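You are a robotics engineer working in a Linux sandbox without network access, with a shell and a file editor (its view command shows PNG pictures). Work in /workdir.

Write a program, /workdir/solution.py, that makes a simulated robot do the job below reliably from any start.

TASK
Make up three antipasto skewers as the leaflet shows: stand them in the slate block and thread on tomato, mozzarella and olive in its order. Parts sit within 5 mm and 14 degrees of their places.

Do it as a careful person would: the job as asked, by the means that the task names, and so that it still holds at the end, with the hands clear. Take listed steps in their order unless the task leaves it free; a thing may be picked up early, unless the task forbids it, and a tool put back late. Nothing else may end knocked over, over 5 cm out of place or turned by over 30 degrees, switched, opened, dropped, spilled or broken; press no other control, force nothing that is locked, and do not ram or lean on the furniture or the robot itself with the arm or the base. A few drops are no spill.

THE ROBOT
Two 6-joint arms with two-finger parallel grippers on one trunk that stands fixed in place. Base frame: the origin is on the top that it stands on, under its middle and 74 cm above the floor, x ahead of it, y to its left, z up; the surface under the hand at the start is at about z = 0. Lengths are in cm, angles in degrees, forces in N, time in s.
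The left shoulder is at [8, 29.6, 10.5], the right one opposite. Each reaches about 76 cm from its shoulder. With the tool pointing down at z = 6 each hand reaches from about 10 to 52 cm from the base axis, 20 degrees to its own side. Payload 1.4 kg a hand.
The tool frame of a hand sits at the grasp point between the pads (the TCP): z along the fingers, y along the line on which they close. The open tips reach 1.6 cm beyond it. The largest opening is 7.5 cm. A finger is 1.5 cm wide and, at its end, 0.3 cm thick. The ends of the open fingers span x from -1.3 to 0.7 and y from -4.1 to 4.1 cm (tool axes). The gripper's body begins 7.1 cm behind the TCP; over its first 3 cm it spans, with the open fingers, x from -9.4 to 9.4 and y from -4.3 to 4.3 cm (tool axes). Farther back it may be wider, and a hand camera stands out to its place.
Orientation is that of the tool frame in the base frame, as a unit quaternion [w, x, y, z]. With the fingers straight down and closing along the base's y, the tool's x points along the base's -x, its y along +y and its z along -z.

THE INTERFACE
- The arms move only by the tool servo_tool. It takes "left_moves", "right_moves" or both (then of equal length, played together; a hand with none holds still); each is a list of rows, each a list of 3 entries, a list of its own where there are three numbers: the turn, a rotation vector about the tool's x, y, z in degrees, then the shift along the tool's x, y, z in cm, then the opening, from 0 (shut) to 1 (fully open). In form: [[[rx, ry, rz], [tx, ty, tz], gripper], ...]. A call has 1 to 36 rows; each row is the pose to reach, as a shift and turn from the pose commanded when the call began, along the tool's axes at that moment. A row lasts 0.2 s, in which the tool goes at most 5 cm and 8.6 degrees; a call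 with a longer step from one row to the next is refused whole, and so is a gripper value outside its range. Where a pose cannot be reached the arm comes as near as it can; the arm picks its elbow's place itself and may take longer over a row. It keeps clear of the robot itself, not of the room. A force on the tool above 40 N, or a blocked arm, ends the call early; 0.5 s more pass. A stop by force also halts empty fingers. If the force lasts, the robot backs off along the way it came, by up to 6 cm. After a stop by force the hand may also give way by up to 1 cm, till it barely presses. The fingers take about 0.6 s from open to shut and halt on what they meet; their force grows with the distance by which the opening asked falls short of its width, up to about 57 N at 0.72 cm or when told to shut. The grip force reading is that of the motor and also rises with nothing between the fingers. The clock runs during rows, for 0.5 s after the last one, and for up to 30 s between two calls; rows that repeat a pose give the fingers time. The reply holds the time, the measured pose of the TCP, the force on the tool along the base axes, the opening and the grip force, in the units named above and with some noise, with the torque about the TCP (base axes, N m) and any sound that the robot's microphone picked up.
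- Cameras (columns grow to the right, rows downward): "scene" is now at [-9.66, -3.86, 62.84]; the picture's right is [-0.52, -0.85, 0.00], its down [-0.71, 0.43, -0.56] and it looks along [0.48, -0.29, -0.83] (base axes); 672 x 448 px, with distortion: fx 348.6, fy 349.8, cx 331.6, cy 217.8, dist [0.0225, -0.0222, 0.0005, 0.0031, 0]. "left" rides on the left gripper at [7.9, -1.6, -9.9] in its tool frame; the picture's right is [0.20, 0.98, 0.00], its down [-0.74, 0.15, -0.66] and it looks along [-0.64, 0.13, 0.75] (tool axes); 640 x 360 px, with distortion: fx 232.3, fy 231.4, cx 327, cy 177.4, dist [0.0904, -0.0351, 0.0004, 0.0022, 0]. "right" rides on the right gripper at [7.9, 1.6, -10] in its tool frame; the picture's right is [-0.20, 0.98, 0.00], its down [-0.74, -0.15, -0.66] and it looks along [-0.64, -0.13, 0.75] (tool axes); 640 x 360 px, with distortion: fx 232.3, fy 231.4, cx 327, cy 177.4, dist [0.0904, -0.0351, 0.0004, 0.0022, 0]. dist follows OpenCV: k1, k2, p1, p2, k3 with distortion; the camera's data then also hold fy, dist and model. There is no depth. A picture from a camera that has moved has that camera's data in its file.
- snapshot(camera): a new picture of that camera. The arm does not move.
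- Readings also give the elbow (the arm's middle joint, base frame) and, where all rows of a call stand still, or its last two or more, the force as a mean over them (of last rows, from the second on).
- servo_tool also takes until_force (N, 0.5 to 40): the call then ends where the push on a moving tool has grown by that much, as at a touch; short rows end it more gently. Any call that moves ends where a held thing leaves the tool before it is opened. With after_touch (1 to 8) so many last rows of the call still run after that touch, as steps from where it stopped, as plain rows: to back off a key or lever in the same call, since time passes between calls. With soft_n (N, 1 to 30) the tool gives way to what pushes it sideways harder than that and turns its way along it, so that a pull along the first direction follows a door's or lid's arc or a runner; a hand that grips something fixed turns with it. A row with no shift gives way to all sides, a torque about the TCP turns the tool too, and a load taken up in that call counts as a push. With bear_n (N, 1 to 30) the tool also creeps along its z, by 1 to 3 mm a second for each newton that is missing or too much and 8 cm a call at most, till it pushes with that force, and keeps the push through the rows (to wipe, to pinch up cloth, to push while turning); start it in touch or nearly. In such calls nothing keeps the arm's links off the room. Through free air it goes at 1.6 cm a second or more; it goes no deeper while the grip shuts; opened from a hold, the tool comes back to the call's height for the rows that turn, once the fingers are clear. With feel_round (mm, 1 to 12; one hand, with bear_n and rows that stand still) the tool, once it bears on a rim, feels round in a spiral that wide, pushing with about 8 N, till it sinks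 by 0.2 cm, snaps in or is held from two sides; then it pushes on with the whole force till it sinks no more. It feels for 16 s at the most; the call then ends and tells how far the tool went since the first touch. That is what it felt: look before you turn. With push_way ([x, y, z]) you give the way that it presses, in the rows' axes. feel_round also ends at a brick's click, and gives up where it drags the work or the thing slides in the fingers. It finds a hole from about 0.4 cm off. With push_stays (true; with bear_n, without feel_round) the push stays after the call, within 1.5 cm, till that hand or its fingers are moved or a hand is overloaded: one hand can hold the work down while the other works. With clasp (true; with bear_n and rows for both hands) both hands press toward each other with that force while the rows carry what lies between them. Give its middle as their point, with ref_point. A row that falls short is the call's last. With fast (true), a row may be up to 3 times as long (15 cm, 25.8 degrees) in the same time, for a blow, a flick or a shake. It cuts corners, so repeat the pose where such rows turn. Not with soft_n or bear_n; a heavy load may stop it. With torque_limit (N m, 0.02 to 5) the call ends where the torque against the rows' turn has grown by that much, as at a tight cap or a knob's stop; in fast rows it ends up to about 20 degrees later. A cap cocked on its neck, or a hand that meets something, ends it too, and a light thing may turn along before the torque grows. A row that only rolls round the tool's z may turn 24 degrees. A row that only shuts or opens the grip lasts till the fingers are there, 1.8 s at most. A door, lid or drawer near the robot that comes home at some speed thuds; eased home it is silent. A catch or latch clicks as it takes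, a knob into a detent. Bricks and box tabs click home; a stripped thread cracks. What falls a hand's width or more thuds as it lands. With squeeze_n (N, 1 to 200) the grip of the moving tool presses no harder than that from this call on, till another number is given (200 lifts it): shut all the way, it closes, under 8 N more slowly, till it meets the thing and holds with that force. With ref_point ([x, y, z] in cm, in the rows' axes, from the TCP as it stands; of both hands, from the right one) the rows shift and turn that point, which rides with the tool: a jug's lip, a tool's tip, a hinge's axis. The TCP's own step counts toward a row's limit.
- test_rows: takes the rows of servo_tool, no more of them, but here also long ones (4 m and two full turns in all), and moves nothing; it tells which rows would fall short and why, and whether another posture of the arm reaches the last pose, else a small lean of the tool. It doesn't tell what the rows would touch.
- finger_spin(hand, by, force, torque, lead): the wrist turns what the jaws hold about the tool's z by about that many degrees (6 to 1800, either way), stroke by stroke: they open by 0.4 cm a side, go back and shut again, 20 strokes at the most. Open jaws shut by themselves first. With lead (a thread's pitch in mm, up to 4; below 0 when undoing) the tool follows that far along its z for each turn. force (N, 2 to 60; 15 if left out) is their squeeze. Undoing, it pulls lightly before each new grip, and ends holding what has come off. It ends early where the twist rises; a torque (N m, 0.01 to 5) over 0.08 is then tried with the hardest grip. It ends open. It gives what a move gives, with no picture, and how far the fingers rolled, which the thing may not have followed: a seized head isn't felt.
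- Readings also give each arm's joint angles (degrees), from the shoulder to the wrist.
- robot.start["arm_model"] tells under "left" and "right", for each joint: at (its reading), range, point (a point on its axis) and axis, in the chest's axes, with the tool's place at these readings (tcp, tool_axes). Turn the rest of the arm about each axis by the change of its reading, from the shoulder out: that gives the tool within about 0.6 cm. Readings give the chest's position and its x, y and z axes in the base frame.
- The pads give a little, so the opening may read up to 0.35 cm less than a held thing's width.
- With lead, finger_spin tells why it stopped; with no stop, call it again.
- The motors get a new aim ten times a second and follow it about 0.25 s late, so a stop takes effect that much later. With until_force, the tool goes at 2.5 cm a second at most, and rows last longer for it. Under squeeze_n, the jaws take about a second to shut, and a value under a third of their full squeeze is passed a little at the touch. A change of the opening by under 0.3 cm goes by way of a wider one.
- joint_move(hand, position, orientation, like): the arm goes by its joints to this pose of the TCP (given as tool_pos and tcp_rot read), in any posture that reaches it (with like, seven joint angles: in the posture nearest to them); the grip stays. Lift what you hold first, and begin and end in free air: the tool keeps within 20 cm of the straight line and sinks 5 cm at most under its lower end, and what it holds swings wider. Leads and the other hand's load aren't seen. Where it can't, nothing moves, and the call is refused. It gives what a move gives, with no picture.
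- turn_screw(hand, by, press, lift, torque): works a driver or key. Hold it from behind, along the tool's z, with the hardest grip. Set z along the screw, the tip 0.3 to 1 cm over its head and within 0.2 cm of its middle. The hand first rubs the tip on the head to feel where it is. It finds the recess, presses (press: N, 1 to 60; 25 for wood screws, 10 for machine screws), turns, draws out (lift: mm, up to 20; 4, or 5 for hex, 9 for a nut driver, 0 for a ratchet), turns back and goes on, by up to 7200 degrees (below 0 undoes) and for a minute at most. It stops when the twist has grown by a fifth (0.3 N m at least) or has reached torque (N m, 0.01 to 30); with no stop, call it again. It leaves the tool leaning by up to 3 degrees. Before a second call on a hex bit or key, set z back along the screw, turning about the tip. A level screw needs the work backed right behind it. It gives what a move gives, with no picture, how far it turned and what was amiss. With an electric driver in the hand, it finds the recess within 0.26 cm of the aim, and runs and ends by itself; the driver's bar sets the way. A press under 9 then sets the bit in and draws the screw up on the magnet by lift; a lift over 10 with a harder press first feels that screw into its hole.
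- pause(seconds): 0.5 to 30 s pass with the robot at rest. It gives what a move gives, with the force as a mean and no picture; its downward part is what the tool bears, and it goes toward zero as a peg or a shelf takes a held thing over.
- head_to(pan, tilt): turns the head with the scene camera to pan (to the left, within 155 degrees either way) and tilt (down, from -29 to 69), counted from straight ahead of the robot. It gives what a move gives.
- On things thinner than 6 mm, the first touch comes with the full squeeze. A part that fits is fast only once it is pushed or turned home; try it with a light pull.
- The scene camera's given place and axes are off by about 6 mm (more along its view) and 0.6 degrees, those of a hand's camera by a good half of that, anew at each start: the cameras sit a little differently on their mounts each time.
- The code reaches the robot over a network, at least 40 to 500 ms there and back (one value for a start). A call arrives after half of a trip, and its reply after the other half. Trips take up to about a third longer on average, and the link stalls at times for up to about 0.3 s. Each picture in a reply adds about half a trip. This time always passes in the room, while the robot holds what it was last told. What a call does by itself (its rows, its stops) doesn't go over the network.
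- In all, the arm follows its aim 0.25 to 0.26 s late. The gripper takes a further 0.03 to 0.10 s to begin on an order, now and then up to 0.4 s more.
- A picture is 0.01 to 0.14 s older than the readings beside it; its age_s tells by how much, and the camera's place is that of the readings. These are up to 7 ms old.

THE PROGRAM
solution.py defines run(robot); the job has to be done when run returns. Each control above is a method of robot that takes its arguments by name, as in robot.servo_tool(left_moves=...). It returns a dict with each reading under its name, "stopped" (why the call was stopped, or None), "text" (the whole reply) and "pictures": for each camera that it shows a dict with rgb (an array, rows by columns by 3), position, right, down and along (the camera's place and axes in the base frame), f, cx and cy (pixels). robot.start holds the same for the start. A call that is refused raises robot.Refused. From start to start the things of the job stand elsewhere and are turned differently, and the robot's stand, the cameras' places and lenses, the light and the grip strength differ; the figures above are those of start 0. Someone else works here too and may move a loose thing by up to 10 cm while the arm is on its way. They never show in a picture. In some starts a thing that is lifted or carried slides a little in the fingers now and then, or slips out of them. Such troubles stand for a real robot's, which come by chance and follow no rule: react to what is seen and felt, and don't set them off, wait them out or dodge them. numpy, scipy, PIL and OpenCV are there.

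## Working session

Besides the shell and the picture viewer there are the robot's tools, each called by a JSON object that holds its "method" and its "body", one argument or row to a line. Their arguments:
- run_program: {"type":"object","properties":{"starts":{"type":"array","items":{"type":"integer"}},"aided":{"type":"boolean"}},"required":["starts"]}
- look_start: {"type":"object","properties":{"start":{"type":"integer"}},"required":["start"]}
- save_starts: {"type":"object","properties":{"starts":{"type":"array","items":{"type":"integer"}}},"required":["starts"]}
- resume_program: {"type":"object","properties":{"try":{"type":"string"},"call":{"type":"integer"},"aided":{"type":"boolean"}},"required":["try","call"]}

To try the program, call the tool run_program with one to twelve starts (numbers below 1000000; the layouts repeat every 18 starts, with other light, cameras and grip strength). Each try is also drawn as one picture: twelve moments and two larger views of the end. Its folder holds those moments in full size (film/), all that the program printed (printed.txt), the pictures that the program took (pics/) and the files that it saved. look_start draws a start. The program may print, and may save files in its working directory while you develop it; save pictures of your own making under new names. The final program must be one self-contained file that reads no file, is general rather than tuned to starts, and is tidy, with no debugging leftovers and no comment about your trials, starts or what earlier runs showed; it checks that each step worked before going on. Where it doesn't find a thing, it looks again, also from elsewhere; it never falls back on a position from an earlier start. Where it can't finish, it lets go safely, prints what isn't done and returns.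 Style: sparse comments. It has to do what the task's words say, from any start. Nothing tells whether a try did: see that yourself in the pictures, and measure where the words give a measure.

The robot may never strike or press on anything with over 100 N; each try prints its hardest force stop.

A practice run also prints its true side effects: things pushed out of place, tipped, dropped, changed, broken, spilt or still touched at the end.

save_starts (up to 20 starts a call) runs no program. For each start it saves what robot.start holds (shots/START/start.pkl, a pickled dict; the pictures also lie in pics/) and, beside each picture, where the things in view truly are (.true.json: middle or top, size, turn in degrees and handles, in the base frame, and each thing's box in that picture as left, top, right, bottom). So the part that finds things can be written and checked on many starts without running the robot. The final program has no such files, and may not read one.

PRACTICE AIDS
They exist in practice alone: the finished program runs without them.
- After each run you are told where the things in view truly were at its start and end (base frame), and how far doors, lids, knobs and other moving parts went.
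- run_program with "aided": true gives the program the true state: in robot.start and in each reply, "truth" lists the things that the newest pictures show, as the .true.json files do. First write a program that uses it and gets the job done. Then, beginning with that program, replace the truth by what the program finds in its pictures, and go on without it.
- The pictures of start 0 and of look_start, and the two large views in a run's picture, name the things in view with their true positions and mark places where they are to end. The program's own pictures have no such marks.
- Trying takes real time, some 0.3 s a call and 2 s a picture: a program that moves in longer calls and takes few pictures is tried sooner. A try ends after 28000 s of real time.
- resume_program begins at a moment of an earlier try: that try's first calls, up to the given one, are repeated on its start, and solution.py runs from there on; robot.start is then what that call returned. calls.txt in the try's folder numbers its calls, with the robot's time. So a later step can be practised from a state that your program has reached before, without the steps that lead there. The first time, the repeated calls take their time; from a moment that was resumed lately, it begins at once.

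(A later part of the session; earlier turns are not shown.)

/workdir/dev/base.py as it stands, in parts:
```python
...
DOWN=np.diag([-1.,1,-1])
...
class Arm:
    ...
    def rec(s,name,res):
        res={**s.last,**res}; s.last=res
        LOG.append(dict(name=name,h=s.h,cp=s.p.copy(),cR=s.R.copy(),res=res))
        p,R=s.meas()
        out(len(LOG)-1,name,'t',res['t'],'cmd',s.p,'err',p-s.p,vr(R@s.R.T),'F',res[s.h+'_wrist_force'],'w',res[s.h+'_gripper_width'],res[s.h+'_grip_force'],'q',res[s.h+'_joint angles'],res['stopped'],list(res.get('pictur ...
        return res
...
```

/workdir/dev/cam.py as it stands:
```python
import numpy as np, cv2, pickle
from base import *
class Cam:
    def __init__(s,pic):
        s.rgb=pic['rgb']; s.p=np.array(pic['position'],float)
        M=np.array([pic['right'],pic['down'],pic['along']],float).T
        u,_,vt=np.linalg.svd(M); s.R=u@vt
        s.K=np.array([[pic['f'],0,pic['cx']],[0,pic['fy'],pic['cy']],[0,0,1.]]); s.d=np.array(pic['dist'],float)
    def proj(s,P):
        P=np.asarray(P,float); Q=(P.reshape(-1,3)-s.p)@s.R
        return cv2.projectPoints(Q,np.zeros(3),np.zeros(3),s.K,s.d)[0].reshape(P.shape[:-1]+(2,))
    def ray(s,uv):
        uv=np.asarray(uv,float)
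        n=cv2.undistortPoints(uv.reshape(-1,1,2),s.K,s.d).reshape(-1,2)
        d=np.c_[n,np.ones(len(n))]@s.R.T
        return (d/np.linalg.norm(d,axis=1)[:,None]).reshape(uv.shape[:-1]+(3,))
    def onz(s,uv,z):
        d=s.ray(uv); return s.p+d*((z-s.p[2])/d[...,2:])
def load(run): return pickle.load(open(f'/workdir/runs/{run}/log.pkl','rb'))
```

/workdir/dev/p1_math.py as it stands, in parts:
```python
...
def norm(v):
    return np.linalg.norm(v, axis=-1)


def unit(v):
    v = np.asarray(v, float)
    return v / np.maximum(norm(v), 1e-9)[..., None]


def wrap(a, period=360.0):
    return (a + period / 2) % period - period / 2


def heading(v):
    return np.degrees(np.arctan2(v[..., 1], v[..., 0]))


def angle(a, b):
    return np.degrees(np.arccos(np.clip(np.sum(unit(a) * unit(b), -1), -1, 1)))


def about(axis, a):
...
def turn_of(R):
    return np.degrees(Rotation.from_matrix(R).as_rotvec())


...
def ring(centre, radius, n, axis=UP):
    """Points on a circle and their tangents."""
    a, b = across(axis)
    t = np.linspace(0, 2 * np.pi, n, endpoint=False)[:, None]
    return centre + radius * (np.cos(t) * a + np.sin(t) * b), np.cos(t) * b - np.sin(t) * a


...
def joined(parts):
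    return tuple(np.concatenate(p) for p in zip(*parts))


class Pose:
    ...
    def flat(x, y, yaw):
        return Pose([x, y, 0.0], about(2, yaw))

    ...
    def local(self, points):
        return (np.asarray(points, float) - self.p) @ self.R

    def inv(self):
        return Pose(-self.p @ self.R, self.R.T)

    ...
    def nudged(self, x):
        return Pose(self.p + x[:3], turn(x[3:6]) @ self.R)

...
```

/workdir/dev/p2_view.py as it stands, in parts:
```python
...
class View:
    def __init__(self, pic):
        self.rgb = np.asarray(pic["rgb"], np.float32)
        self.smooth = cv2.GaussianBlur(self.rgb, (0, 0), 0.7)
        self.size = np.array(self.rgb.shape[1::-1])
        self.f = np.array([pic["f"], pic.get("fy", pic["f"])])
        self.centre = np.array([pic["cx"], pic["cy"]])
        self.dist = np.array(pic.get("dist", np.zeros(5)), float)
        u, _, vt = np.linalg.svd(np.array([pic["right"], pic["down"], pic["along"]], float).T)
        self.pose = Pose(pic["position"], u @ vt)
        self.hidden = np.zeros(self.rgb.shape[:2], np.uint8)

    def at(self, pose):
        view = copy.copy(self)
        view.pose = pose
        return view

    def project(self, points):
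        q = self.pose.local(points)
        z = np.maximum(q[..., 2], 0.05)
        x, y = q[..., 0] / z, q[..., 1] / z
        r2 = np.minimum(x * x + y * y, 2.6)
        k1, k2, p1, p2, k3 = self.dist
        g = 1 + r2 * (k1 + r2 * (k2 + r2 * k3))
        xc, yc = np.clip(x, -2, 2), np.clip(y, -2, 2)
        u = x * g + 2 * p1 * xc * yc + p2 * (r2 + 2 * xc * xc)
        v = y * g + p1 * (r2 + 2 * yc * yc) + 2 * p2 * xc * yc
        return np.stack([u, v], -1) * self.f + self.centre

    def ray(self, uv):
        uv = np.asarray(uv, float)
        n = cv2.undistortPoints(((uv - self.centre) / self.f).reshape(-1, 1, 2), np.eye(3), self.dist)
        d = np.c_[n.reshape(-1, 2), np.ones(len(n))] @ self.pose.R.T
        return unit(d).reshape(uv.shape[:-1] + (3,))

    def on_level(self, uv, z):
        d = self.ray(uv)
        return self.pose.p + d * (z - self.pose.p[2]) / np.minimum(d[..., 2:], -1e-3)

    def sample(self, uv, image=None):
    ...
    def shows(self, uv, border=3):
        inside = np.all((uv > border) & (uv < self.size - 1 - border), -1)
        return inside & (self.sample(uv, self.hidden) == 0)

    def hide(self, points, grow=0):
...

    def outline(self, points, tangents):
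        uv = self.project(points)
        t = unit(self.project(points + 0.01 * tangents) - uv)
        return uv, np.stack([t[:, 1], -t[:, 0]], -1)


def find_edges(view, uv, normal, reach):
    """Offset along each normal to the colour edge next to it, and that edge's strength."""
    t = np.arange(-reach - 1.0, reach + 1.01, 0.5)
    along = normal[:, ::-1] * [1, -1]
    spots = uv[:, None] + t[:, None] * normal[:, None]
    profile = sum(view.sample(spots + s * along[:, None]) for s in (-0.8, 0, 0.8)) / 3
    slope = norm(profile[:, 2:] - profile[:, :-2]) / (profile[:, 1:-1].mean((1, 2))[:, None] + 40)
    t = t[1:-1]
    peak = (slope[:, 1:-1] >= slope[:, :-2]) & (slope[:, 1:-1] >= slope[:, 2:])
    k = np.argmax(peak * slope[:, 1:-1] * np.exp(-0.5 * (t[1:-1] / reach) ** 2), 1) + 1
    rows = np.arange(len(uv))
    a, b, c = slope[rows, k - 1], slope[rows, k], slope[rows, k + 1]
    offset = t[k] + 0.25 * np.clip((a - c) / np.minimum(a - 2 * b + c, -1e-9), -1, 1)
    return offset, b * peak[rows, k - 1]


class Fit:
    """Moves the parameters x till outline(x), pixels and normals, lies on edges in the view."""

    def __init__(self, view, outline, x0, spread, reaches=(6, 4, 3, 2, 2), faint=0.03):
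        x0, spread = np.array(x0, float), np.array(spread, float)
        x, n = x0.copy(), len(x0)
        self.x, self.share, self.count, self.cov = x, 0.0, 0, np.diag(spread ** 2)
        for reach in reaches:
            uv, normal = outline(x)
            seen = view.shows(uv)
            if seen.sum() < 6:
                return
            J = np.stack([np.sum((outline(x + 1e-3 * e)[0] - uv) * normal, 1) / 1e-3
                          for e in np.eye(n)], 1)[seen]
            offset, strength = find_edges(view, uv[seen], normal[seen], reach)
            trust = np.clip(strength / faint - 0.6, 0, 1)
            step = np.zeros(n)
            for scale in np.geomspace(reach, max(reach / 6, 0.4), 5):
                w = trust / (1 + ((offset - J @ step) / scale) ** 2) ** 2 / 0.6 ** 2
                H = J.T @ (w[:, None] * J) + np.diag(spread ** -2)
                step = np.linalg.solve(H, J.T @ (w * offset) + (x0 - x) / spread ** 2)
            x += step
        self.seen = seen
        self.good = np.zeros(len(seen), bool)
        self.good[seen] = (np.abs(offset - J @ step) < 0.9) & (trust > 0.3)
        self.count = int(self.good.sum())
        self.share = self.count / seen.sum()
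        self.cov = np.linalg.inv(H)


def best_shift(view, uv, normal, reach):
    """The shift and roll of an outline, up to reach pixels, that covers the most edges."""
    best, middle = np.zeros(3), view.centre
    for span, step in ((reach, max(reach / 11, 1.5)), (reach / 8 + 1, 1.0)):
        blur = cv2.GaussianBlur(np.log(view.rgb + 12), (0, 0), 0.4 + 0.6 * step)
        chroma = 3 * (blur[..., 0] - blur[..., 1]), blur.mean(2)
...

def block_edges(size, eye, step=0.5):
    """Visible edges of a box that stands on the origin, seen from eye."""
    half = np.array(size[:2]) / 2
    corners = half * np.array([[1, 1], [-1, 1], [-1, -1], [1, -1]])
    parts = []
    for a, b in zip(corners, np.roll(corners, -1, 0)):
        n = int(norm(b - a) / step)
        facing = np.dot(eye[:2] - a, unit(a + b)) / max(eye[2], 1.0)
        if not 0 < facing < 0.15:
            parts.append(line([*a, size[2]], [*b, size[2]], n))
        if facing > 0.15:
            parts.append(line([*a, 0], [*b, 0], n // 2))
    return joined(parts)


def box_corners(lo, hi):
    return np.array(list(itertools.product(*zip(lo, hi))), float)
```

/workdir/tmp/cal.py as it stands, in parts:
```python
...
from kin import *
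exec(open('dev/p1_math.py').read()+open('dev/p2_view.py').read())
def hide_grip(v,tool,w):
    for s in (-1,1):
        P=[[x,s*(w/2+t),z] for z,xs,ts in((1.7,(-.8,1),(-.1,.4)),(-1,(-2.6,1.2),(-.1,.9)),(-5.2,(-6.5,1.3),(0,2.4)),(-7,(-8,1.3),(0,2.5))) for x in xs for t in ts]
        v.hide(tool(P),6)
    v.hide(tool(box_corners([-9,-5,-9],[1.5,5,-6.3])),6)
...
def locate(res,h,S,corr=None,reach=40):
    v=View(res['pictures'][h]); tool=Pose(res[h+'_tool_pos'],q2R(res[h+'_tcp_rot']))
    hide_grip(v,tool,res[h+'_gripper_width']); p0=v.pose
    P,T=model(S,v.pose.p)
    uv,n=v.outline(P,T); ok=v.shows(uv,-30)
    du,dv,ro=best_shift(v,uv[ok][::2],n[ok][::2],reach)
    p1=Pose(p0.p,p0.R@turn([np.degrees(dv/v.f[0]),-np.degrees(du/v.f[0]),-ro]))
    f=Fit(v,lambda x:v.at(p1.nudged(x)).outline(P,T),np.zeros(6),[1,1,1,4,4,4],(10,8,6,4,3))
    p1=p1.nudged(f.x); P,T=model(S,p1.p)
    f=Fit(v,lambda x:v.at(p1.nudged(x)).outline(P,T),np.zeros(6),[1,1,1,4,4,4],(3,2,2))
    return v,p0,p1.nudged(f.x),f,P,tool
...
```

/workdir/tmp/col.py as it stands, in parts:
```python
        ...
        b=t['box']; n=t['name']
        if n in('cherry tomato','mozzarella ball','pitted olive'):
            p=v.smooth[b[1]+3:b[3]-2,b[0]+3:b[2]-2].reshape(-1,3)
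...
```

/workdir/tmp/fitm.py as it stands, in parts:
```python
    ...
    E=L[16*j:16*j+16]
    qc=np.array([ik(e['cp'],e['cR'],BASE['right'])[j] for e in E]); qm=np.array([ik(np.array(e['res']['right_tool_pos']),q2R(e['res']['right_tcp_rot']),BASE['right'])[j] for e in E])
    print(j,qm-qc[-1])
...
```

View /workdir/tmp/a.png

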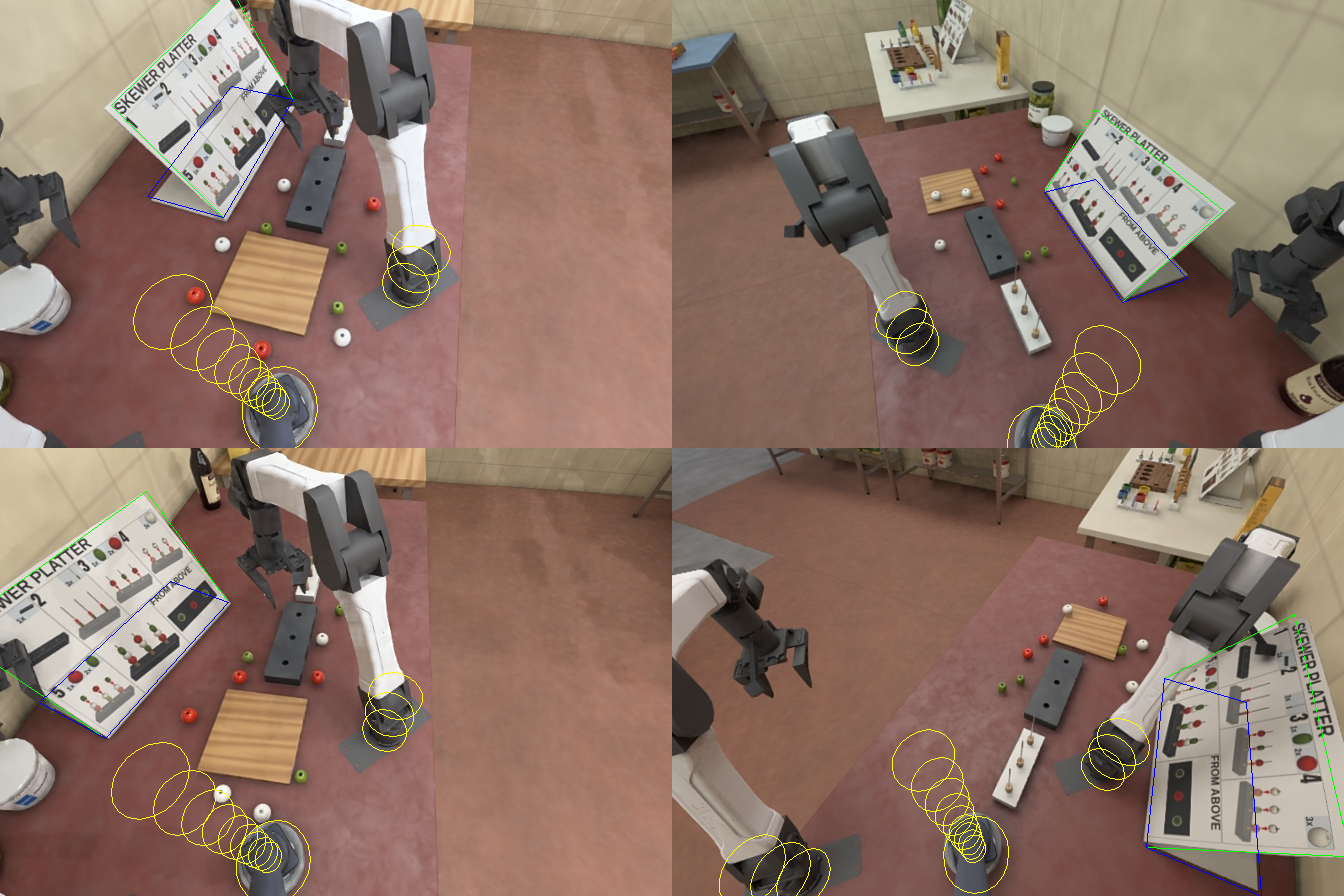

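```bash
cd /workdir; cat > tmp/dims.py <<'E'
import sys,json,glob; sys.path.insert(0,'dev'); sys.path.insert(0,'tmp')
from cal import *
for gam in (1.5,2.2):
  for run,h,Sl in(('007_start0','right',Pose.flat(36.4,-27.2,-45)),('007_start18','right',Pose.flat(36.4,-27.2,-45)),('007_start6','left',Pose.flat(36.4,27.2,-135))):
    L=load(run); H=0;g=0
    for d in pickle.load(open(f'tmp/{run}.pkl','rb'))[:22]:
        if d['share']<.85: continue
        r=L[d['i']]['res']; v=View(r['pictures'][h]); hide_grip(v,Pose(*d['tool']),7.5); p1=Pose(*d['c1']); e=Sl.local(p1.p)
        v.smooth=cv2.GaussianBlur(400*(v.rgb/255)**gam,(0,0),.7)
        A=block_edges((23,8,2.7),e); B=block_edges((16,5,2.2),e-[23,0,0])
        def ol(x):
            parts=[(A[0]*(1+x[6:9]/[23,8,2.7]),A[1])]+[ring(np.array([k,0,2.7+x[8]]),.77+x[9],16) for k in(-7.5,0,7.5)]
            parts.append((B[0]*(1+x[10:13]/[16,5,2.2])+[23+x[13],0,0],B[1]))
            P,T=joined(parts); return v.at(p1.nudged(x)).outline(Sl(P),T@Sl.R.T)
        f=Fit(v,ol,np.zeros(14),[1,1,1,4,4,4]+[.5]*8,(3,2,2)); I=np.linalg.inv(f.cov[6:,6:]); H=H+I-np.eye(8)*3.9; g=g+I@f.x[6:]
    with np.printoptions(precision=3): print(gam,run,np.array([23,8,2.7,.77,16,5,2.2,23])+np.linalg.solve(H,g))
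E
python3 tmp/dims.py
```

```text
1.5 007_start0 [22.992  7.996  2.686  0.732 16.071  5.03   2.182 23.011]
1.5 007_start18 [22.993  8.01   2.66   0.721 16.102  5.058  2.163 23.01 ]
1.5 007_start6 [22.993  8.002  2.691  0.727 16.005  5.014  2.194 22.989]
2.2 007_start0 [22.98   7.994  2.709  0.745 16.033  5.011  2.184 23.019]
2.2 007_start18 [22.984  8.     2.716  0.742 16.065  5.013  2.196 23.033]
2.2 007_start6 [22.992  8.001  2.725  0.742 15.999  5.005  2.211 23.001]
```

```bash
cd /workdir; python3 - <<'E'
s=open('dev/p2_view.py').read()
s=s.replace("""        self.smooth = cv2.GaussianBlur(self.rgb, (0, 0), 0.7)
""","""        self.smooth = cv2.GaussianBlur(400 * (self.rgb / 255) ** 2.2, (0, 0), 0.7)
""")
s=s.replace("""        self.hidden = np.zeros(self.rgb.shape[:2], np.uint8)

""","""        self.hidden = np.zeros(self.rgb.shape[:2], np.uint8)
        self.classify()

    def classify(self):
        \"\"\"Sorts pixels by colour, with greys as the white balance and the table as the exposure.\"\"\"
        log = np.log(cv2.GaussianBlur(self.rgb, (0, 0), 0.8) + 8)
        rg, gb, light = log[..., 0] - log[..., 1], log[..., 1] - log[..., 2], log.max(2)
        grey = (np.abs(rg - 0.03) < 0.15) & (np.abs(gb - 0.01) < 0.13) & (light > 4.0)
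        if grey.sum() > 500:
            rg, gb = rg - np.median(rg[grey]), gb - np.median(gb[grey])
        table = (rg > 0.25) & (rg < 0.75) & (gb < 0.16)
        light = light - np.median(light[table] if table.sum() > 500 else light)
        plain = (rg < 0.17) & (gb < 0.22)
        self.is_ = {
            "tomato": (rg > 0.72) & (rg + 0.5 * light + 0.5 * gb > 0.95),
            "olive": (rg < 0.06) & (gb > 0.42),
            "mozzarella": plain & (light > 0.1),
            "white": plain & (gb < 0.15) & (light > 0.1),
            "slate": plain & (light < 0.1),
            "wood": (rg > 0.08) & (rg < 0.45) & (gb > 0.2) & (light > 0.1),
            "table": (rg > 0.2) & (rg < 0.8) & (gb < 0.2),
        }

""")
s=s.replace("""    def outline(self, points, tangents):""","""    def hide_balls(self, centres, radii):
        depth = self.pose.local(centres)[:, 2]
        for c, r, z in zip(centres, radii, depth):
            if z > r + 1 and angle(c - self.pose.p, self.pose.R[:, 2]) < 75:
                self.hide(ring(c, r, 10, unit(c - self.pose.p))[0], 1)

    def outline(self, points, tangents):""")
a=s.index("class Fit:"); b=s.index("def block_edges")
s=s[:a]+'''class Fit:
    """Moves the parameters x till outline(x), pixels and normals, lies on edges in the view.

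    The prior has the given mean and spread, a covariance or a list of deviations."""

    def __init__(self, view, outline, mean, spread, reaches=(6, 4, 3, 2, 2), start=None):
        mean, spread = np.array(mean, float), np.array(spread, float)
        self.cov = spread if spread.ndim == 2 else np.diag(spread ** 2)
        prior = np.linalg.inv(self.cov)
        self.x = x = np.array(mean if start is None else start, float)
        self.share, self.count, self.surprise, self.good = 0.0, 0, 0.0, None
        for reach in reaches:
            uv, normal = outline(x)
            seen = view.shows(uv)
            if seen.sum() < 6:
                return
            J = np.stack([np.sum((outline(x + 1e-3 * e)[0] - uv) * normal, 1) / 1e-3
                          for e in np.eye(len(x))], 1)[seen]
            offset, strength = find_edges(view, uv[seen], normal[seen], reach)
            trust = np.clip(strength / 0.04 - 0.6, 0, 1)
            step = np.zeros(len(x))
            for scale in np.geomspace(reach, max(reach / 5, 0.5), 5):
                w = trust / (1 + ((offset - J @ step) / scale) ** 2) ** 2 / 0.4 ** 2
                H = J.T @ (w[:, None] * J) + prior
                step = np.linalg.solve(H, J.T @ (w * offset) + prior @ (mean - x))
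            x += step
        self.good = np.zeros(len(seen), bool)
        self.good[seen] = (np.abs(offset - J @ step) < 0.9) & (trust > 0.3)
        self.count = int(self.good.sum())
        self.share = self.count / seen.sum()
        self.cov = np.linalg.inv(H)
        self.surprise = float(np.sqrt((x - mean) @ prior @ (x - mean)))


'''+s[b:]
s=s.replace("(profile[:, 1:-1].mean((1, 2))[:, None] + 40)","(profile[:, 1:-1].mean((1, 2))[:, None] + 8)")
s=s.replace("n = int(norm(b - a) / step)","n = round(norm(b - a) / step)")
open('dev/p2_view.py','w').write(s)
E
cat > dev/p3_find.py <<'E'


# ---------------------------------------------------------------- the things and how to find them

SLATE, HOLDER, BOARD = (23.0, 8.0, 2.7), (16.0, 5.0, 2.2), (18.0, 18.0, 1.2)
SLATE_HOLES, HOLDER_HOLES, HOLE_RADIUS = (-7.5, 0.0, 7.5), (-5.5, 0.0, 5.5), 0.745
HANDLE_RADIUS, HANDLE_LENGTH, SKEWER_LENGTH, PIN_RADIUS, SOCKET_FLOOR = 0.7, 3.5, 13.4, 0.15, 0.6
LEAFLET_FACE = np.array([[-21, -9.65, 0], [21, -9.65, 0], [21, 5.4, 26.4], [-21, 5.4, 26.4]])
LEAFLET_FOOT = np.array([[-21, -9.65, 0], [21, -9.65, 0], [21, 9.65, 0], [-21, 9.65, 0]])

# Spheroids with cut ends: radius, half axis along the bore, half height.
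SHAPES = {"tomato": (1.55, 1.45, 1.3), "mozzarella": (1.5, 1.4, 1.25), "olive": (1.15, 1.5, 1.35)}
BORE_RADIUS = 0.35

# The leaflet's steps 3 to 5: what goes on each skewer along the slate, lowest layer first.
LAYERS = (("tomato", "olive", "tomato"),
          ("mozzarella", "mozzarella", "mozzarella"),
          ("olive", "tomato", "olive"))

CELL = 0.5
GRID = np.stack(np.meshgrid(np.arange(-35, 100, CELL), np.arange(-90, 90, CELL), indexing="ij"), -1)


def colour_map(views, colour, level):
    """Seen from above: 1 where the views show this colour at that height, -1 where not, else 0."""
    points = np.dstack([GRID, np.full(GRID.shape[:2], level)])
    total, count = np.zeros((2,) + GRID.shape[:2], np.float32)
    for view in views:
        uv = view.project(points)
        seen = view.shows(uv)
        total += seen * (2 * view.sample(uv, view.is_[colour].astype(np.float32)) - 1)
        count += seen
    return total / np.maximum(count, 1)


def find_block(views, size, colour, allowed=None, rim=2.0):
    """The plan (x, y, yaw) of the best rectangle of this colour, and its score, 1 at the most."""
    chart = colour_map(views, colour, size[2])
    if allowed is not None:
        chart[~allowed] = np.minimum(chart[~allowed], 0)
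    n = int((np.hypot(*size[:2]) / 2 + rim) / CELL) + 1
    cells = np.stack(np.meshgrid(*[np.arange(-n, n + 1) * CELL] * 2, indexing="ij"), -1)
    best = None, -1.0
    for yaw in np.arange(0, 90 if size[0] == size[1] else 180, 4.0):
        out = (np.abs(cells @ about(2, yaw)[:2, :2]) - np.array(size[:2]) / 2).max(-1)
        inner, outer = out < 0, (out >= 0) & (out < rim)
        kernel = (inner / inner.sum() - outer / outer.sum()).astype(np.float32) / 2
        score = cv2.filter2D(chart, -1, kernel, borderType=cv2.BORDER_CONSTANT)
        k = np.unravel_index(score.argmax(), score.shape)
        if score[k] > best[1]:
            best = np.r_[GRID[k], yaw], float(score[k])
    return best


def slate_edges(eye):
    holes = [ring(np.array([x, 0, SLATE[2]]), HOLE_RADIUS, 16) for x in SLATE_HOLES]
    return joined([block_edges(SLATE, eye)] + holes)


def refine_block(view, plan, edges):
    """Fits a block's plan to one view; edges(eye) gives its edges in its own frame."""
    points, tangents = edges(Pose.flat(*plan).local(view.pose.p))

    def outline(x):
        pose = Pose.flat(*x)
        return view.outline(pose(points), tangents @ pose.R.T)

    return Fit(view, outline, plan, [1, 1, 4], (5, 3, 2, 2))


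def leaflet_score(views, plans):
    u, v = (g.reshape(-1, 1) for g in np.meshgrid(np.linspace(0.02, 0.98, 11), np.linspace(0.03, 0.97, 7)))
    t = np.linspace(0, 1, 9)[:, None]
    a, b, c, d = LEAFLET_FACE
    face = a + u * (b - a) + v * (d - a)
    down, side = unit(a - d) * 1.6, np.array([1.6, 0, 0])
    rim = np.concatenate([a + t * (b - a) + down, d + t * (c - d) - down,
                          (a + t * (d - a) - side)[3:], (b + t * (c - b) + side)[3:]])
    weights = np.r_[np.full(len(face), 1 / len(face)), np.full(len(rim), -0.7 / len(rim))]
    points = np.einsum("nij,mj->nmi", about(2, plans[:, 2]), np.r_[face, rim])
    points[..., :2] += plans[:, None, :2]
    total, count = np.zeros((2,) + points.shape[:2])
    for view in views:
        white = cv2.morphologyEx(view.is_["white"].astype(np.float32), cv2.MORPH_CLOSE, np.ones((5, 5)))
        uv = view.project(points)
        seen = view.shows(uv)
        total += seen * (2 * view.sample(uv, cv2.GaussianBlur(white, (0, 0), 2)) - 1)
        count += seen
    return (total / np.maximum(count, 1)) @ weights


def find_leaflet(views, near=None):
    """The plan of the leaflet's stand, its face toward the camera, and a score."""
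    if near is None:
        plans = np.array(list(itertools.product(np.arange(-20, 95, 5.0), np.arange(-80, 81, 5.0),
                                                np.arange(-180, 180, 12.0))))
        plans = plans[np.abs(wrap(heading(plans[:, :2] - views[0].pose.p[:2]) - 90 - plans[:, 2])) < 62]
        plans = plans[np.argsort(-leaflet_score(views, plans))[:8]]
    else:
        plans = np.array([near])
    steps = np.array(list(itertools.product((-1, 0, 1), repeat=3))) * [1, 1, 2.5]
    for size in (3, 2, 2, 1, 1, 1, 0.5, 0.5):
        tries = plans[:, None] + size * steps
        score = leaflet_score(views, tries.reshape(-1, 3)).reshape(len(plans), -1)
        plans = tries[np.arange(len(plans)), score.argmax(1)]
    return plans[score.max(1).argmax()], float(score.max())


def food_edges(kind, centre, axis, eye, n=36):
    """Points and tangents of a piece's silhouette."""
    a, c, h = SHAPES[kind]
    sight = unit(centre - eye)
    side = ring(np.zeros(3), 1.0, n, sight)[0]
    lean = np.full((n, 1), a / norm(centre - eye))
    for _ in range(2):
        normal = side * np.sqrt(1 - lean ** 2) - sight * lean
        up = normal @ axis
        flat = normal - up[:, None] * axis
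        z = np.clip(c * c * up / np.hypot(a * norm(flat), c * up), -h, h)
        rim = (a * np.sqrt(1 - (z / c) ** 2))[:, None] * unit(flat) + z[:, None] * axis
        lean = np.sum(rim * normal, 1)[:, None] / norm(centre - eye)
    return centre + rim, unit(np.cross(normal, centre + rim - eye))


def half_height(kind, axis):
    a, _, h = SHAPES[kind]
    return h if abs(axis[2]) > 0.7 else a


def food_blobs(view, kind):
    """Pixels at the middle of blobs with this food's colour and about its size on the table."""
    mask = view.is_[kind] & (view.hidden == 0)
    holes, n = ndimage.label(~mask)
    mask |= (np.bincount(holes.ravel()) < 350)[holes]
    depth = cv2.distanceTransform(mask.astype(np.uint8), cv2.DIST_L2, 5)
    depth = cv2.GaussianBlur(depth, (0, 0), 1.0)
    rows, cols = np.nonzero((depth > 1.3) & (depth == cv2.dilate(depth, np.ones((7, 7)))))
    found = []
    for row, col in sorted(zip(rows, cols), key=lambda k: -depth[k]):
        uv = np.array([col, row], float)
        distance = view.pose.local(view.on_level(uv, 1.5))[2]
        radius = view.f[0] * SHAPES[kind][0] / max(distance, 1)
        fresh = all(norm(uv - other) > 1.3 * radius for other in found)
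        if fresh and 0.5 * radius < depth[row, col] + 0.8 < 1.5 * radius and distance < 125:
            found.append(uv)
    return found
E
cat > dev/p4_arm.py <<'E'


# ---------------------------------------------------------------- the arms

UPPER_ARM, FOREARM, WRIST, ELBOW_KINK = 26.4, 25.22, 7.4, 13.76
TCP_OFFSET = np.array([4.4, 0.0, 16.64])
# Finger sections in the tool frame: z, x of the back edge, x of the front edge, thickness.
FINGER = ((1.6, -0.7, 0.7, 0.3), (0.9, -1.3, 0.7, 0.4), (0.0, -2.0, 0.7, 0.55), (-1.1, -2.8, 0.8, 0.8),
          (-2.5, -3.9, 0.8, 1.3), (-4.0, -5.3, 0.9, 1.9), (-5.3, -7.0, 0.9, 2.3), (-6.3, -9.4, 1.0, 2.4))
FULL_OPENING = 7.5
# Joint friction is repeatable if each joint always arrives from the same side, over this much.
RUN_UP = np.array([1.1, 1.7, 1.7, -1.7, -1.8, 1.7])


def forward(q, base):
    """TCP position, tool rotation and the points shoulder, elbow, wrist and hand pivot."""
    q = np.asarray(q, float)
    Z = about(2, q[..., 0])
    shoulder = base + 2 * Z[..., 0]
    elbow = shoulder + UPPER_ARM * (Z @ about(1, q[..., 1]))[..., 2]
    wrist = elbow + FOREARM * (Z @ about(1, q[..., 1] + q[..., 2] - ELBOW_KINK))[..., 2]
    A = Z @ about(1, q[..., 1:4].sum(-1) - 180)
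    pivot = wrist - WRIST * A[..., 2]
    R = A @ about(0, q[..., 4]) @ DOWN @ about(2, q[..., 5])
    return pivot + R @ TCP_OFFSET, R, (shoulder, elbow, wrist, pivot)


def inverse(p, R, base):
    """Joint angles for a tool pose; out of reach, the elbow comes out straight."""
    pivot = p - R @ TCP_OFFSET - base
    q1 = heading(pivot)
    L = np.swapaxes(about(2, q1), -1, -2) @ R
    lean = np.arctan2(L[..., 0, 2], -L[..., 2, 2])
    q5 = np.degrees(np.arcsin(np.clip(L[..., 1, 2], -1, 1)))
    r = norm(pivot[..., :2]) - 2 - WRIST * np.sin(lean)
    h = pivot[..., 2] + WRIST * np.cos(lean)
    bend = np.arccos(np.clip((r * r + h * h - UPPER_ARM ** 2 - FOREARM ** 2) / (2 * UPPER_ARM * FOREARM), -1, 1))
    q2 = np.degrees(np.arctan2(r, h) - np.arctan2(FOREARM * np.sin(bend), UPPER_ARM + FOREARM * np.cos(bend)))
    q3 = np.degrees(bend) + ELBOW_KINK
    M = np.swapaxes(about(1, -np.degrees(lean)) @ about(0, q5) @ DOWN, -1, -2) @ L
    return np.stack([q1, q2, q3, 180 - np.degrees(lean) - q2 - q3, q5, heading(M[..., 0])], -1)


def joint_error(q, cal):
    """True joint angles less the read ones: offsets, and sag under gravity."""
    error = np.broadcast_to(cal[:6], np.shape(q)).copy()
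    hand = np.sin(np.radians(q[..., 1:4].sum(-1)))
    error[..., 1] += cal[6] * (np.sin(np.radians(q[..., 1])) + 0.5 * hand)
    error[..., 2] += cal[7] * hand
    error[..., 3] += cal[8] * hand
    return error


class Arm:
    def __init__(self, robot, side):
        self.robot, self.side = robot, side
        start = robot.start
        model = start["arm_model"][side]
        self.base = np.round(start["chest position"], 1) + [*model["point"][0][:2], model["point"][1][2]]
        low, high = model["range"][0]
        first = sorted(np.array([low, high]) * model["axis"][0][2])
        self.low = np.array([first[0] + 5, -80, 21, -82, -80, -113])
        self.high = np.array([first[1] - 5, 110, 168, 85, 80, 113])
        self.read(start)
        self.aim = Pose(*forward(self.q, self.base)[:2])
        self.opening = self.width
        self.mount = self.aim.inv() @ View(start["pictures"][side]).pose
        # Joint offsets, sag, and the shift and turn of the camera on its mount.
        self.cal = np.zeros(15)
        self.cov = np.diag(np.array([0.7, 1, 1.5, 1.5, 3, 4] + [0.5] * 3 + [0.25] * 3 + [0.35] * 3) ** 2)
        self.lag = 0.2 * RUN_UP
        self.load = np.zeros((0, 4))
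        self.synced = True

    def read(self, reply):
        w, x, y, z = reply[self.side + "_tcp_rot"]
        R = Rotation.from_quat([x, y, z, w]).as_matrix()
        self.q = inverse(np.array(reply[self.side + "_tool_pos"], float), R, self.base)
        self.width = reply[self.side + "_gripper_width"]
        self.force = np.array(reply[self.side + "_wrist_force"], float)

    def tool(self, q=None, cal=None):
        q, cal = self.q if q is None else q, self.cal if cal is None else cal
        return Pose(*forward(q + joint_error(q, cal), self.base)[:2])

    def eye(self, cal=None):
        return self.mount.nudged((self.cal if cal is None else cal)[9:15])

    def solve(self, p, R):
        true = inverse(np.asarray(p, float), R, self.base)
        return true - joint_error(true - self.cal[:6], self.cal)

    def allows(self, q):
        return np.all((q >= self.low) & (q <= self.high), -1)

    def hand_balls(self, width):
        """Rows of x, y, z, radius and the room wanted around each ball, in the tool frame."""
        balls = []
        for z, back, front, thick in FINGER:
            r = thick / 2
            for x in np.linspace(back + r, front - r, 2 + int((front - back) / 2.2)):
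                z_in = min(z, 1.6 - r) if z > -6 else z - 0.9
                balls += [(x, s * (width / 2 + r), z_in, r, 0.3 + 0.12 * (1.6 - z)) for s in (-1, 1)]
        balls += [(x, y, -7.9, 1.2, 1.0) for x in np.linspace(-8.2, -0.2, 5) for y in (-3.1, -1, 1, 3.1)]
        balls += [(-4.4, 0, z, 3.3, 1.5) for z in (-11, -14)]
        lens = self.mount.p - 0.8 * self.mount.R[:, 2]
        balls += [(*lens, 1.8, 1.2)] + [(x, lens[1] * x / 8, -11.6, 0.8, 1.2) for x in (0, 2, 4, 6)]
        return np.array(balls + [(*b, 0.8) for b in self.load])

    def body(self, q, width):
        """Balls that cover the arm at the joint angles q: centres, radii, wanted room; the last
        nine are the arm's links."""
        q = np.atleast_2d(q)
        p, R, (shoulder, elbow, wrist, pivot) = forward(q + joint_error(q, self.cal), self.base)
        hand = self.hand_balls(width)
        links = [pivot, wrist] + [wrist + t * (elbow - wrist) + UP for t in (0.25, 0.5, 0.75)]
        links += [elbow + t * (shoulder - elbow) for t in (0, 0.25, 0.5, 0.75)]
        centres = np.concatenate([np.einsum("nij,mj->nmi", R, hand[:, :3]) + p[:, None], np.stack(links, 1)], 1)
        return (centres, np.r_[hand[:, 3], 5, 4.5, 4.5, 4.5, 5, 6, 5, 4.2, 4.2],
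                np.r_[hand[:, 4], [2.0] * 9], (shoulder, elbow))

    def hide_hand(self, view, tool):
        for s in (-1, 1):
            for sections in (FINGER[:4], FINGER[3:7]):
                view.hide(tool([[x, s * (self.width / 2 + t), z] for z, back, front, thick in sections
                                for x in (back, front + 0.1) for t in (-0.02, thick)]), 3)
            view.hide(tool(box_corners([-8, s * self.width / 2, -7], [1, s * (self.width / 2 + 2.4), -5.2])), 6)
        view.hide(tool(box_corners([-9, -5, -9], [1.2, 5, -6.3])), 5)

    def rows(self, path, opening):
        p, R, _ = forward(np.array(path), self.base)
        grip = float(np.clip(opening / FULL_OPENING, 0, 1))
        return [[turn_of(self.aim.R.T @ r).tolist(), self.aim.local(x).tolist(), grip] for x, r in zip(p, R)]

    def commanded(self):
        return inverse(self.aim.p, self.aim.R, self.base)

    def play(self, path, opening=None, **options):
        """Runs one row for each set of joint angles; gives the reason if it was stopped."""
        self.opening = self.opening if opening is None else opening
        for k in range(0, len(path), 22):
            part = path[k:k + 22]
            reply = self.robot.servo_tool(**{self.side + "_moves": self.rows(part, self.opening)}, **options)
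            self.read(reply)
            self.aim = Pose(*forward(part[-1], self.base)[:2])
            off = Pose(*forward(self.q, self.base)[:2])
            astray = norm(off.p - self.aim.p) > 1.8 or norm(turn_of(off.R.T @ self.aim.R)) > 5
            if reply["stopped"] or astray or "bear_n" in options:
                self.aim, self.synced = off, False
                return reply["stopped"] or ("fell short" if astray else None)
        return None

    def steps(self, points, pace=4.0, start=None):
        """The joint path through these points, cut into rows of at most pace cm."""
        path = [self.commanded() if start is None else start]
        for q in points:
            fine = np.linspace(path[-1], q, 9)
            p, R, _ = forward(fine, self.base)
            spin = np.degrees(Rotation.from_matrix(np.swapaxes(R[:-1], 1, 2) @ R[1:]).magnitude())
            n = int(np.ceil(8 * max(norm(np.diff(p, axis=0)).max() / pace, spin.max() / 7.5, 1e-3)))
            path += list(np.linspace(path[-1], q, n + 1)[1:])
        return path[1:]

    def glide(self, points, pace=4.0, **options):
        return self.play(self.steps(points, pace), **options)

    def straight(self, by, pace=1.5, **options):
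        """Shifts the tool along a straight line; where the wrist can't follow, the tool leans."""
        q = self.commanded()
        tool, n = self.tool(q), int(np.ceil(norm(by) / pace))
        points = self.solve(tool.p + np.linspace(0, 1, n + 1)[1:, None] * by, np.tile(tool.R, (n, 1, 1)))
        return self.glide(np.clip(points, np.minimum(self.low, q), np.maximum(self.high + 1.5, q)), pace + 0.2, **options)

    def grip(self, opening, **options):
        return self.play([self.commanded()] * 2, opening, **options)

    def sync(self):
        """Makes the robot's commanded pose known again after a stop, by a tiny absolute move."""
        if not self.synced:
            x, y, z, w = Rotation.from_matrix(self.aim.R).as_quat()
            try:
                self.read(self.robot.joint_move(hand=self.side, position=self.aim.p.tolist(),
                                                orientation=[w, x, y, z]))
                self.synced = True
            except self.robot.Refused:
                pass

    def settle(self, pose, point=np.zeros(3), within=0.06, tries=4):
        """Brings the tool to a pose exactly, judged by a point that rides with it."""
        self.sync()
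        goal = self.solve(pose.p, pose.R)
        for _ in range(tries):
            q = goal + self.lag
            first = self.steps([q - RUN_UP], 2.5)
            stopped = self.play(first + [q - t * RUN_UP for t in (1, 0.75, 0.5, 0.25, 0)])
            if stopped:
                return stopped
            self.lag = np.clip(self.lag + 0.7 * (goal - self.q), -1.5, 1.5)
            miss = self.tool()(point) - pose(point)
            if norm(miss[:2]) < within and abs(miss[2]) < 0.2:
                break
        return None

    def look(self):
        view = View(self.robot.snapshot(camera=self.side)["pictures"][self.side])
        read = view.pose @ self.mount.inv()
        self.q = inverse(read.p, read.R, self.base)
        view.pose = self.tool() @ self.eye()
        self.hide_hand(view, self.tool())
        return view
E
cat > tmp/lib.py <<'E'
import sys,os,json,pickle,glob,time; sys.path.insert(0,'/workdir/dev')
for f in sorted(glob.glob('/workdir/dev/p[0-9]_*.py')): exec(compile(open(f).read(),f,'exec'))
np.set_printoptions(precision=2, suppress=True, linewidth=170)
class Fake:
    def __init__(s,n): s.start=pickle.load(open(f'/workdir/shots/{n}/start.pkl','rb'))
def things(s):
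    T={}
    for c in ('scene','left','right'):
        for t in json.load(open(f'/workdir/shots/{s}/pics/000_{c}.true.json'))['things']: T[(t['name'],tuple(t['centre']))]=t
    return list(T.values())
def bgr(v,dim=True):
    im=v.rgb[:,:,::-1].astype(np.uint8).copy()
    if dim: im[v.hidden>0]=im[v.hidden>0]//2+np.array([60,0,0],np.uint8)
    return im
def tile(ims,cols,fn,sc=1):
    H=max(i.shape[0] for i in ims);W=max(i.shape[1] for i in ims)
    M=np.zeros((-(-len(ims)//cols)*H,cols*W,3),np.uint8)
    for k,i in enumerate(ims): M[k//cols*H:k//cols*H+i.shape[0],k%cols*W:k%cols*W+i.shape[1]]=i
    cv2.imwrite(fn,cv2.resize(M,None,fx=sc,fy=sc,interpolation=cv2.INTER_AREA if sc<1 else cv2.INTER_CUBIC))
E
cat > tmp/t1.py <<'E'
from lib import *
ims=[]
for s in sorted(map(int,os.listdir('shots'))):
    r=Fake(s); v=View(r.start['pictures']['scene']); T={t['name']:t for t in things(s)}
    allowed=np.ones(GRID.shape[:2],bool)
    for h in('left','right'):
        a=Arm(r,h); c,rad,_,_=a.body(a.q,7.5); v.hide_balls(c[0],rad+.5)
        v.hide(np.r_[ring(a.base*[1,1,0],5,10)[0],ring(a.base+4*UP,5,10)[0]]); v.hide(box_corners([-5,-11,0],[5,11,0])+a.base*[1,1,0])
    v.hide(np.r_[ring(np.zeros(3),6.5,10)[0],ring(np.array([-9,0,40]),3,10)[0]])
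    t0=time.time(); lf,ls=find_leaflet([v]); t1=time.time()
    v.hide(Pose.flat(*lf)(np.r_[LEAFLET_FACE,LEAFLET_FOOT]),4)
    sl,ss=find_block([v],SLATE,'slate'); f=refine_block(v,sl,slate_edges)
    bd,bs=find_block([v],BOARD,'wood'); g=refine_block(v,bd,lambda e:block_edges(BOARD,e))
    hd,hs=find_block([v],HOLDER,'white')
    def err(p,n,per): return (np.r_[p[:2]-T[n]['centre'][:2],wrap(p[2]-T[n]['yaw'],per)]).round(1) if n in T else p
    print(s,'leaf',err(lf,'leaflet',360),round(ls,2),'slate',err(f.x,'slate block',180),round(ss,2),round(f.share,2),'board',err(g.x,'beech board',90),round(bs,2),round(g.share,2),'hold',Pose.flat(*f.x).local([*hd[:2],0])[:2].round(1),round(hs,2),round(t1-t0,1),[len(food_blobs(v,k)) for k in SHAPES])
    im=bgr(v)
    for k in SHAPES:
        for u in food_blobs(v,k): cv2.circle(im,tuple(u.astype(int)),10,(0,255,255),1)
    ims.append(im)
tile([ims[k] for k in (0,5,7,16)],2,'tmp/a.png')
E
PYTHONPATH=tmp python3 tmp/t1.py
```

```text
Traceback (most recent call last):
  File "/workdir/tmp/t1.py", line 1, in <module>
    from lib import *
  File "/workdir/tmp/lib.py", line 2, in <module>
    for f in sorted(glob.glob('/workdir/dev/p[0-9]_*.py')): exec(compile(open(f).read(),f,'exec'))
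                                                            ~~~~^^^^^^^^^^^^^^^^^^^^^^^^^^^^^^^^^^
  File "/workdir/dev/p1_math.py", line 10, in <module>
    import cv2
ModuleNotFoundError: No module named 'cv2'
```

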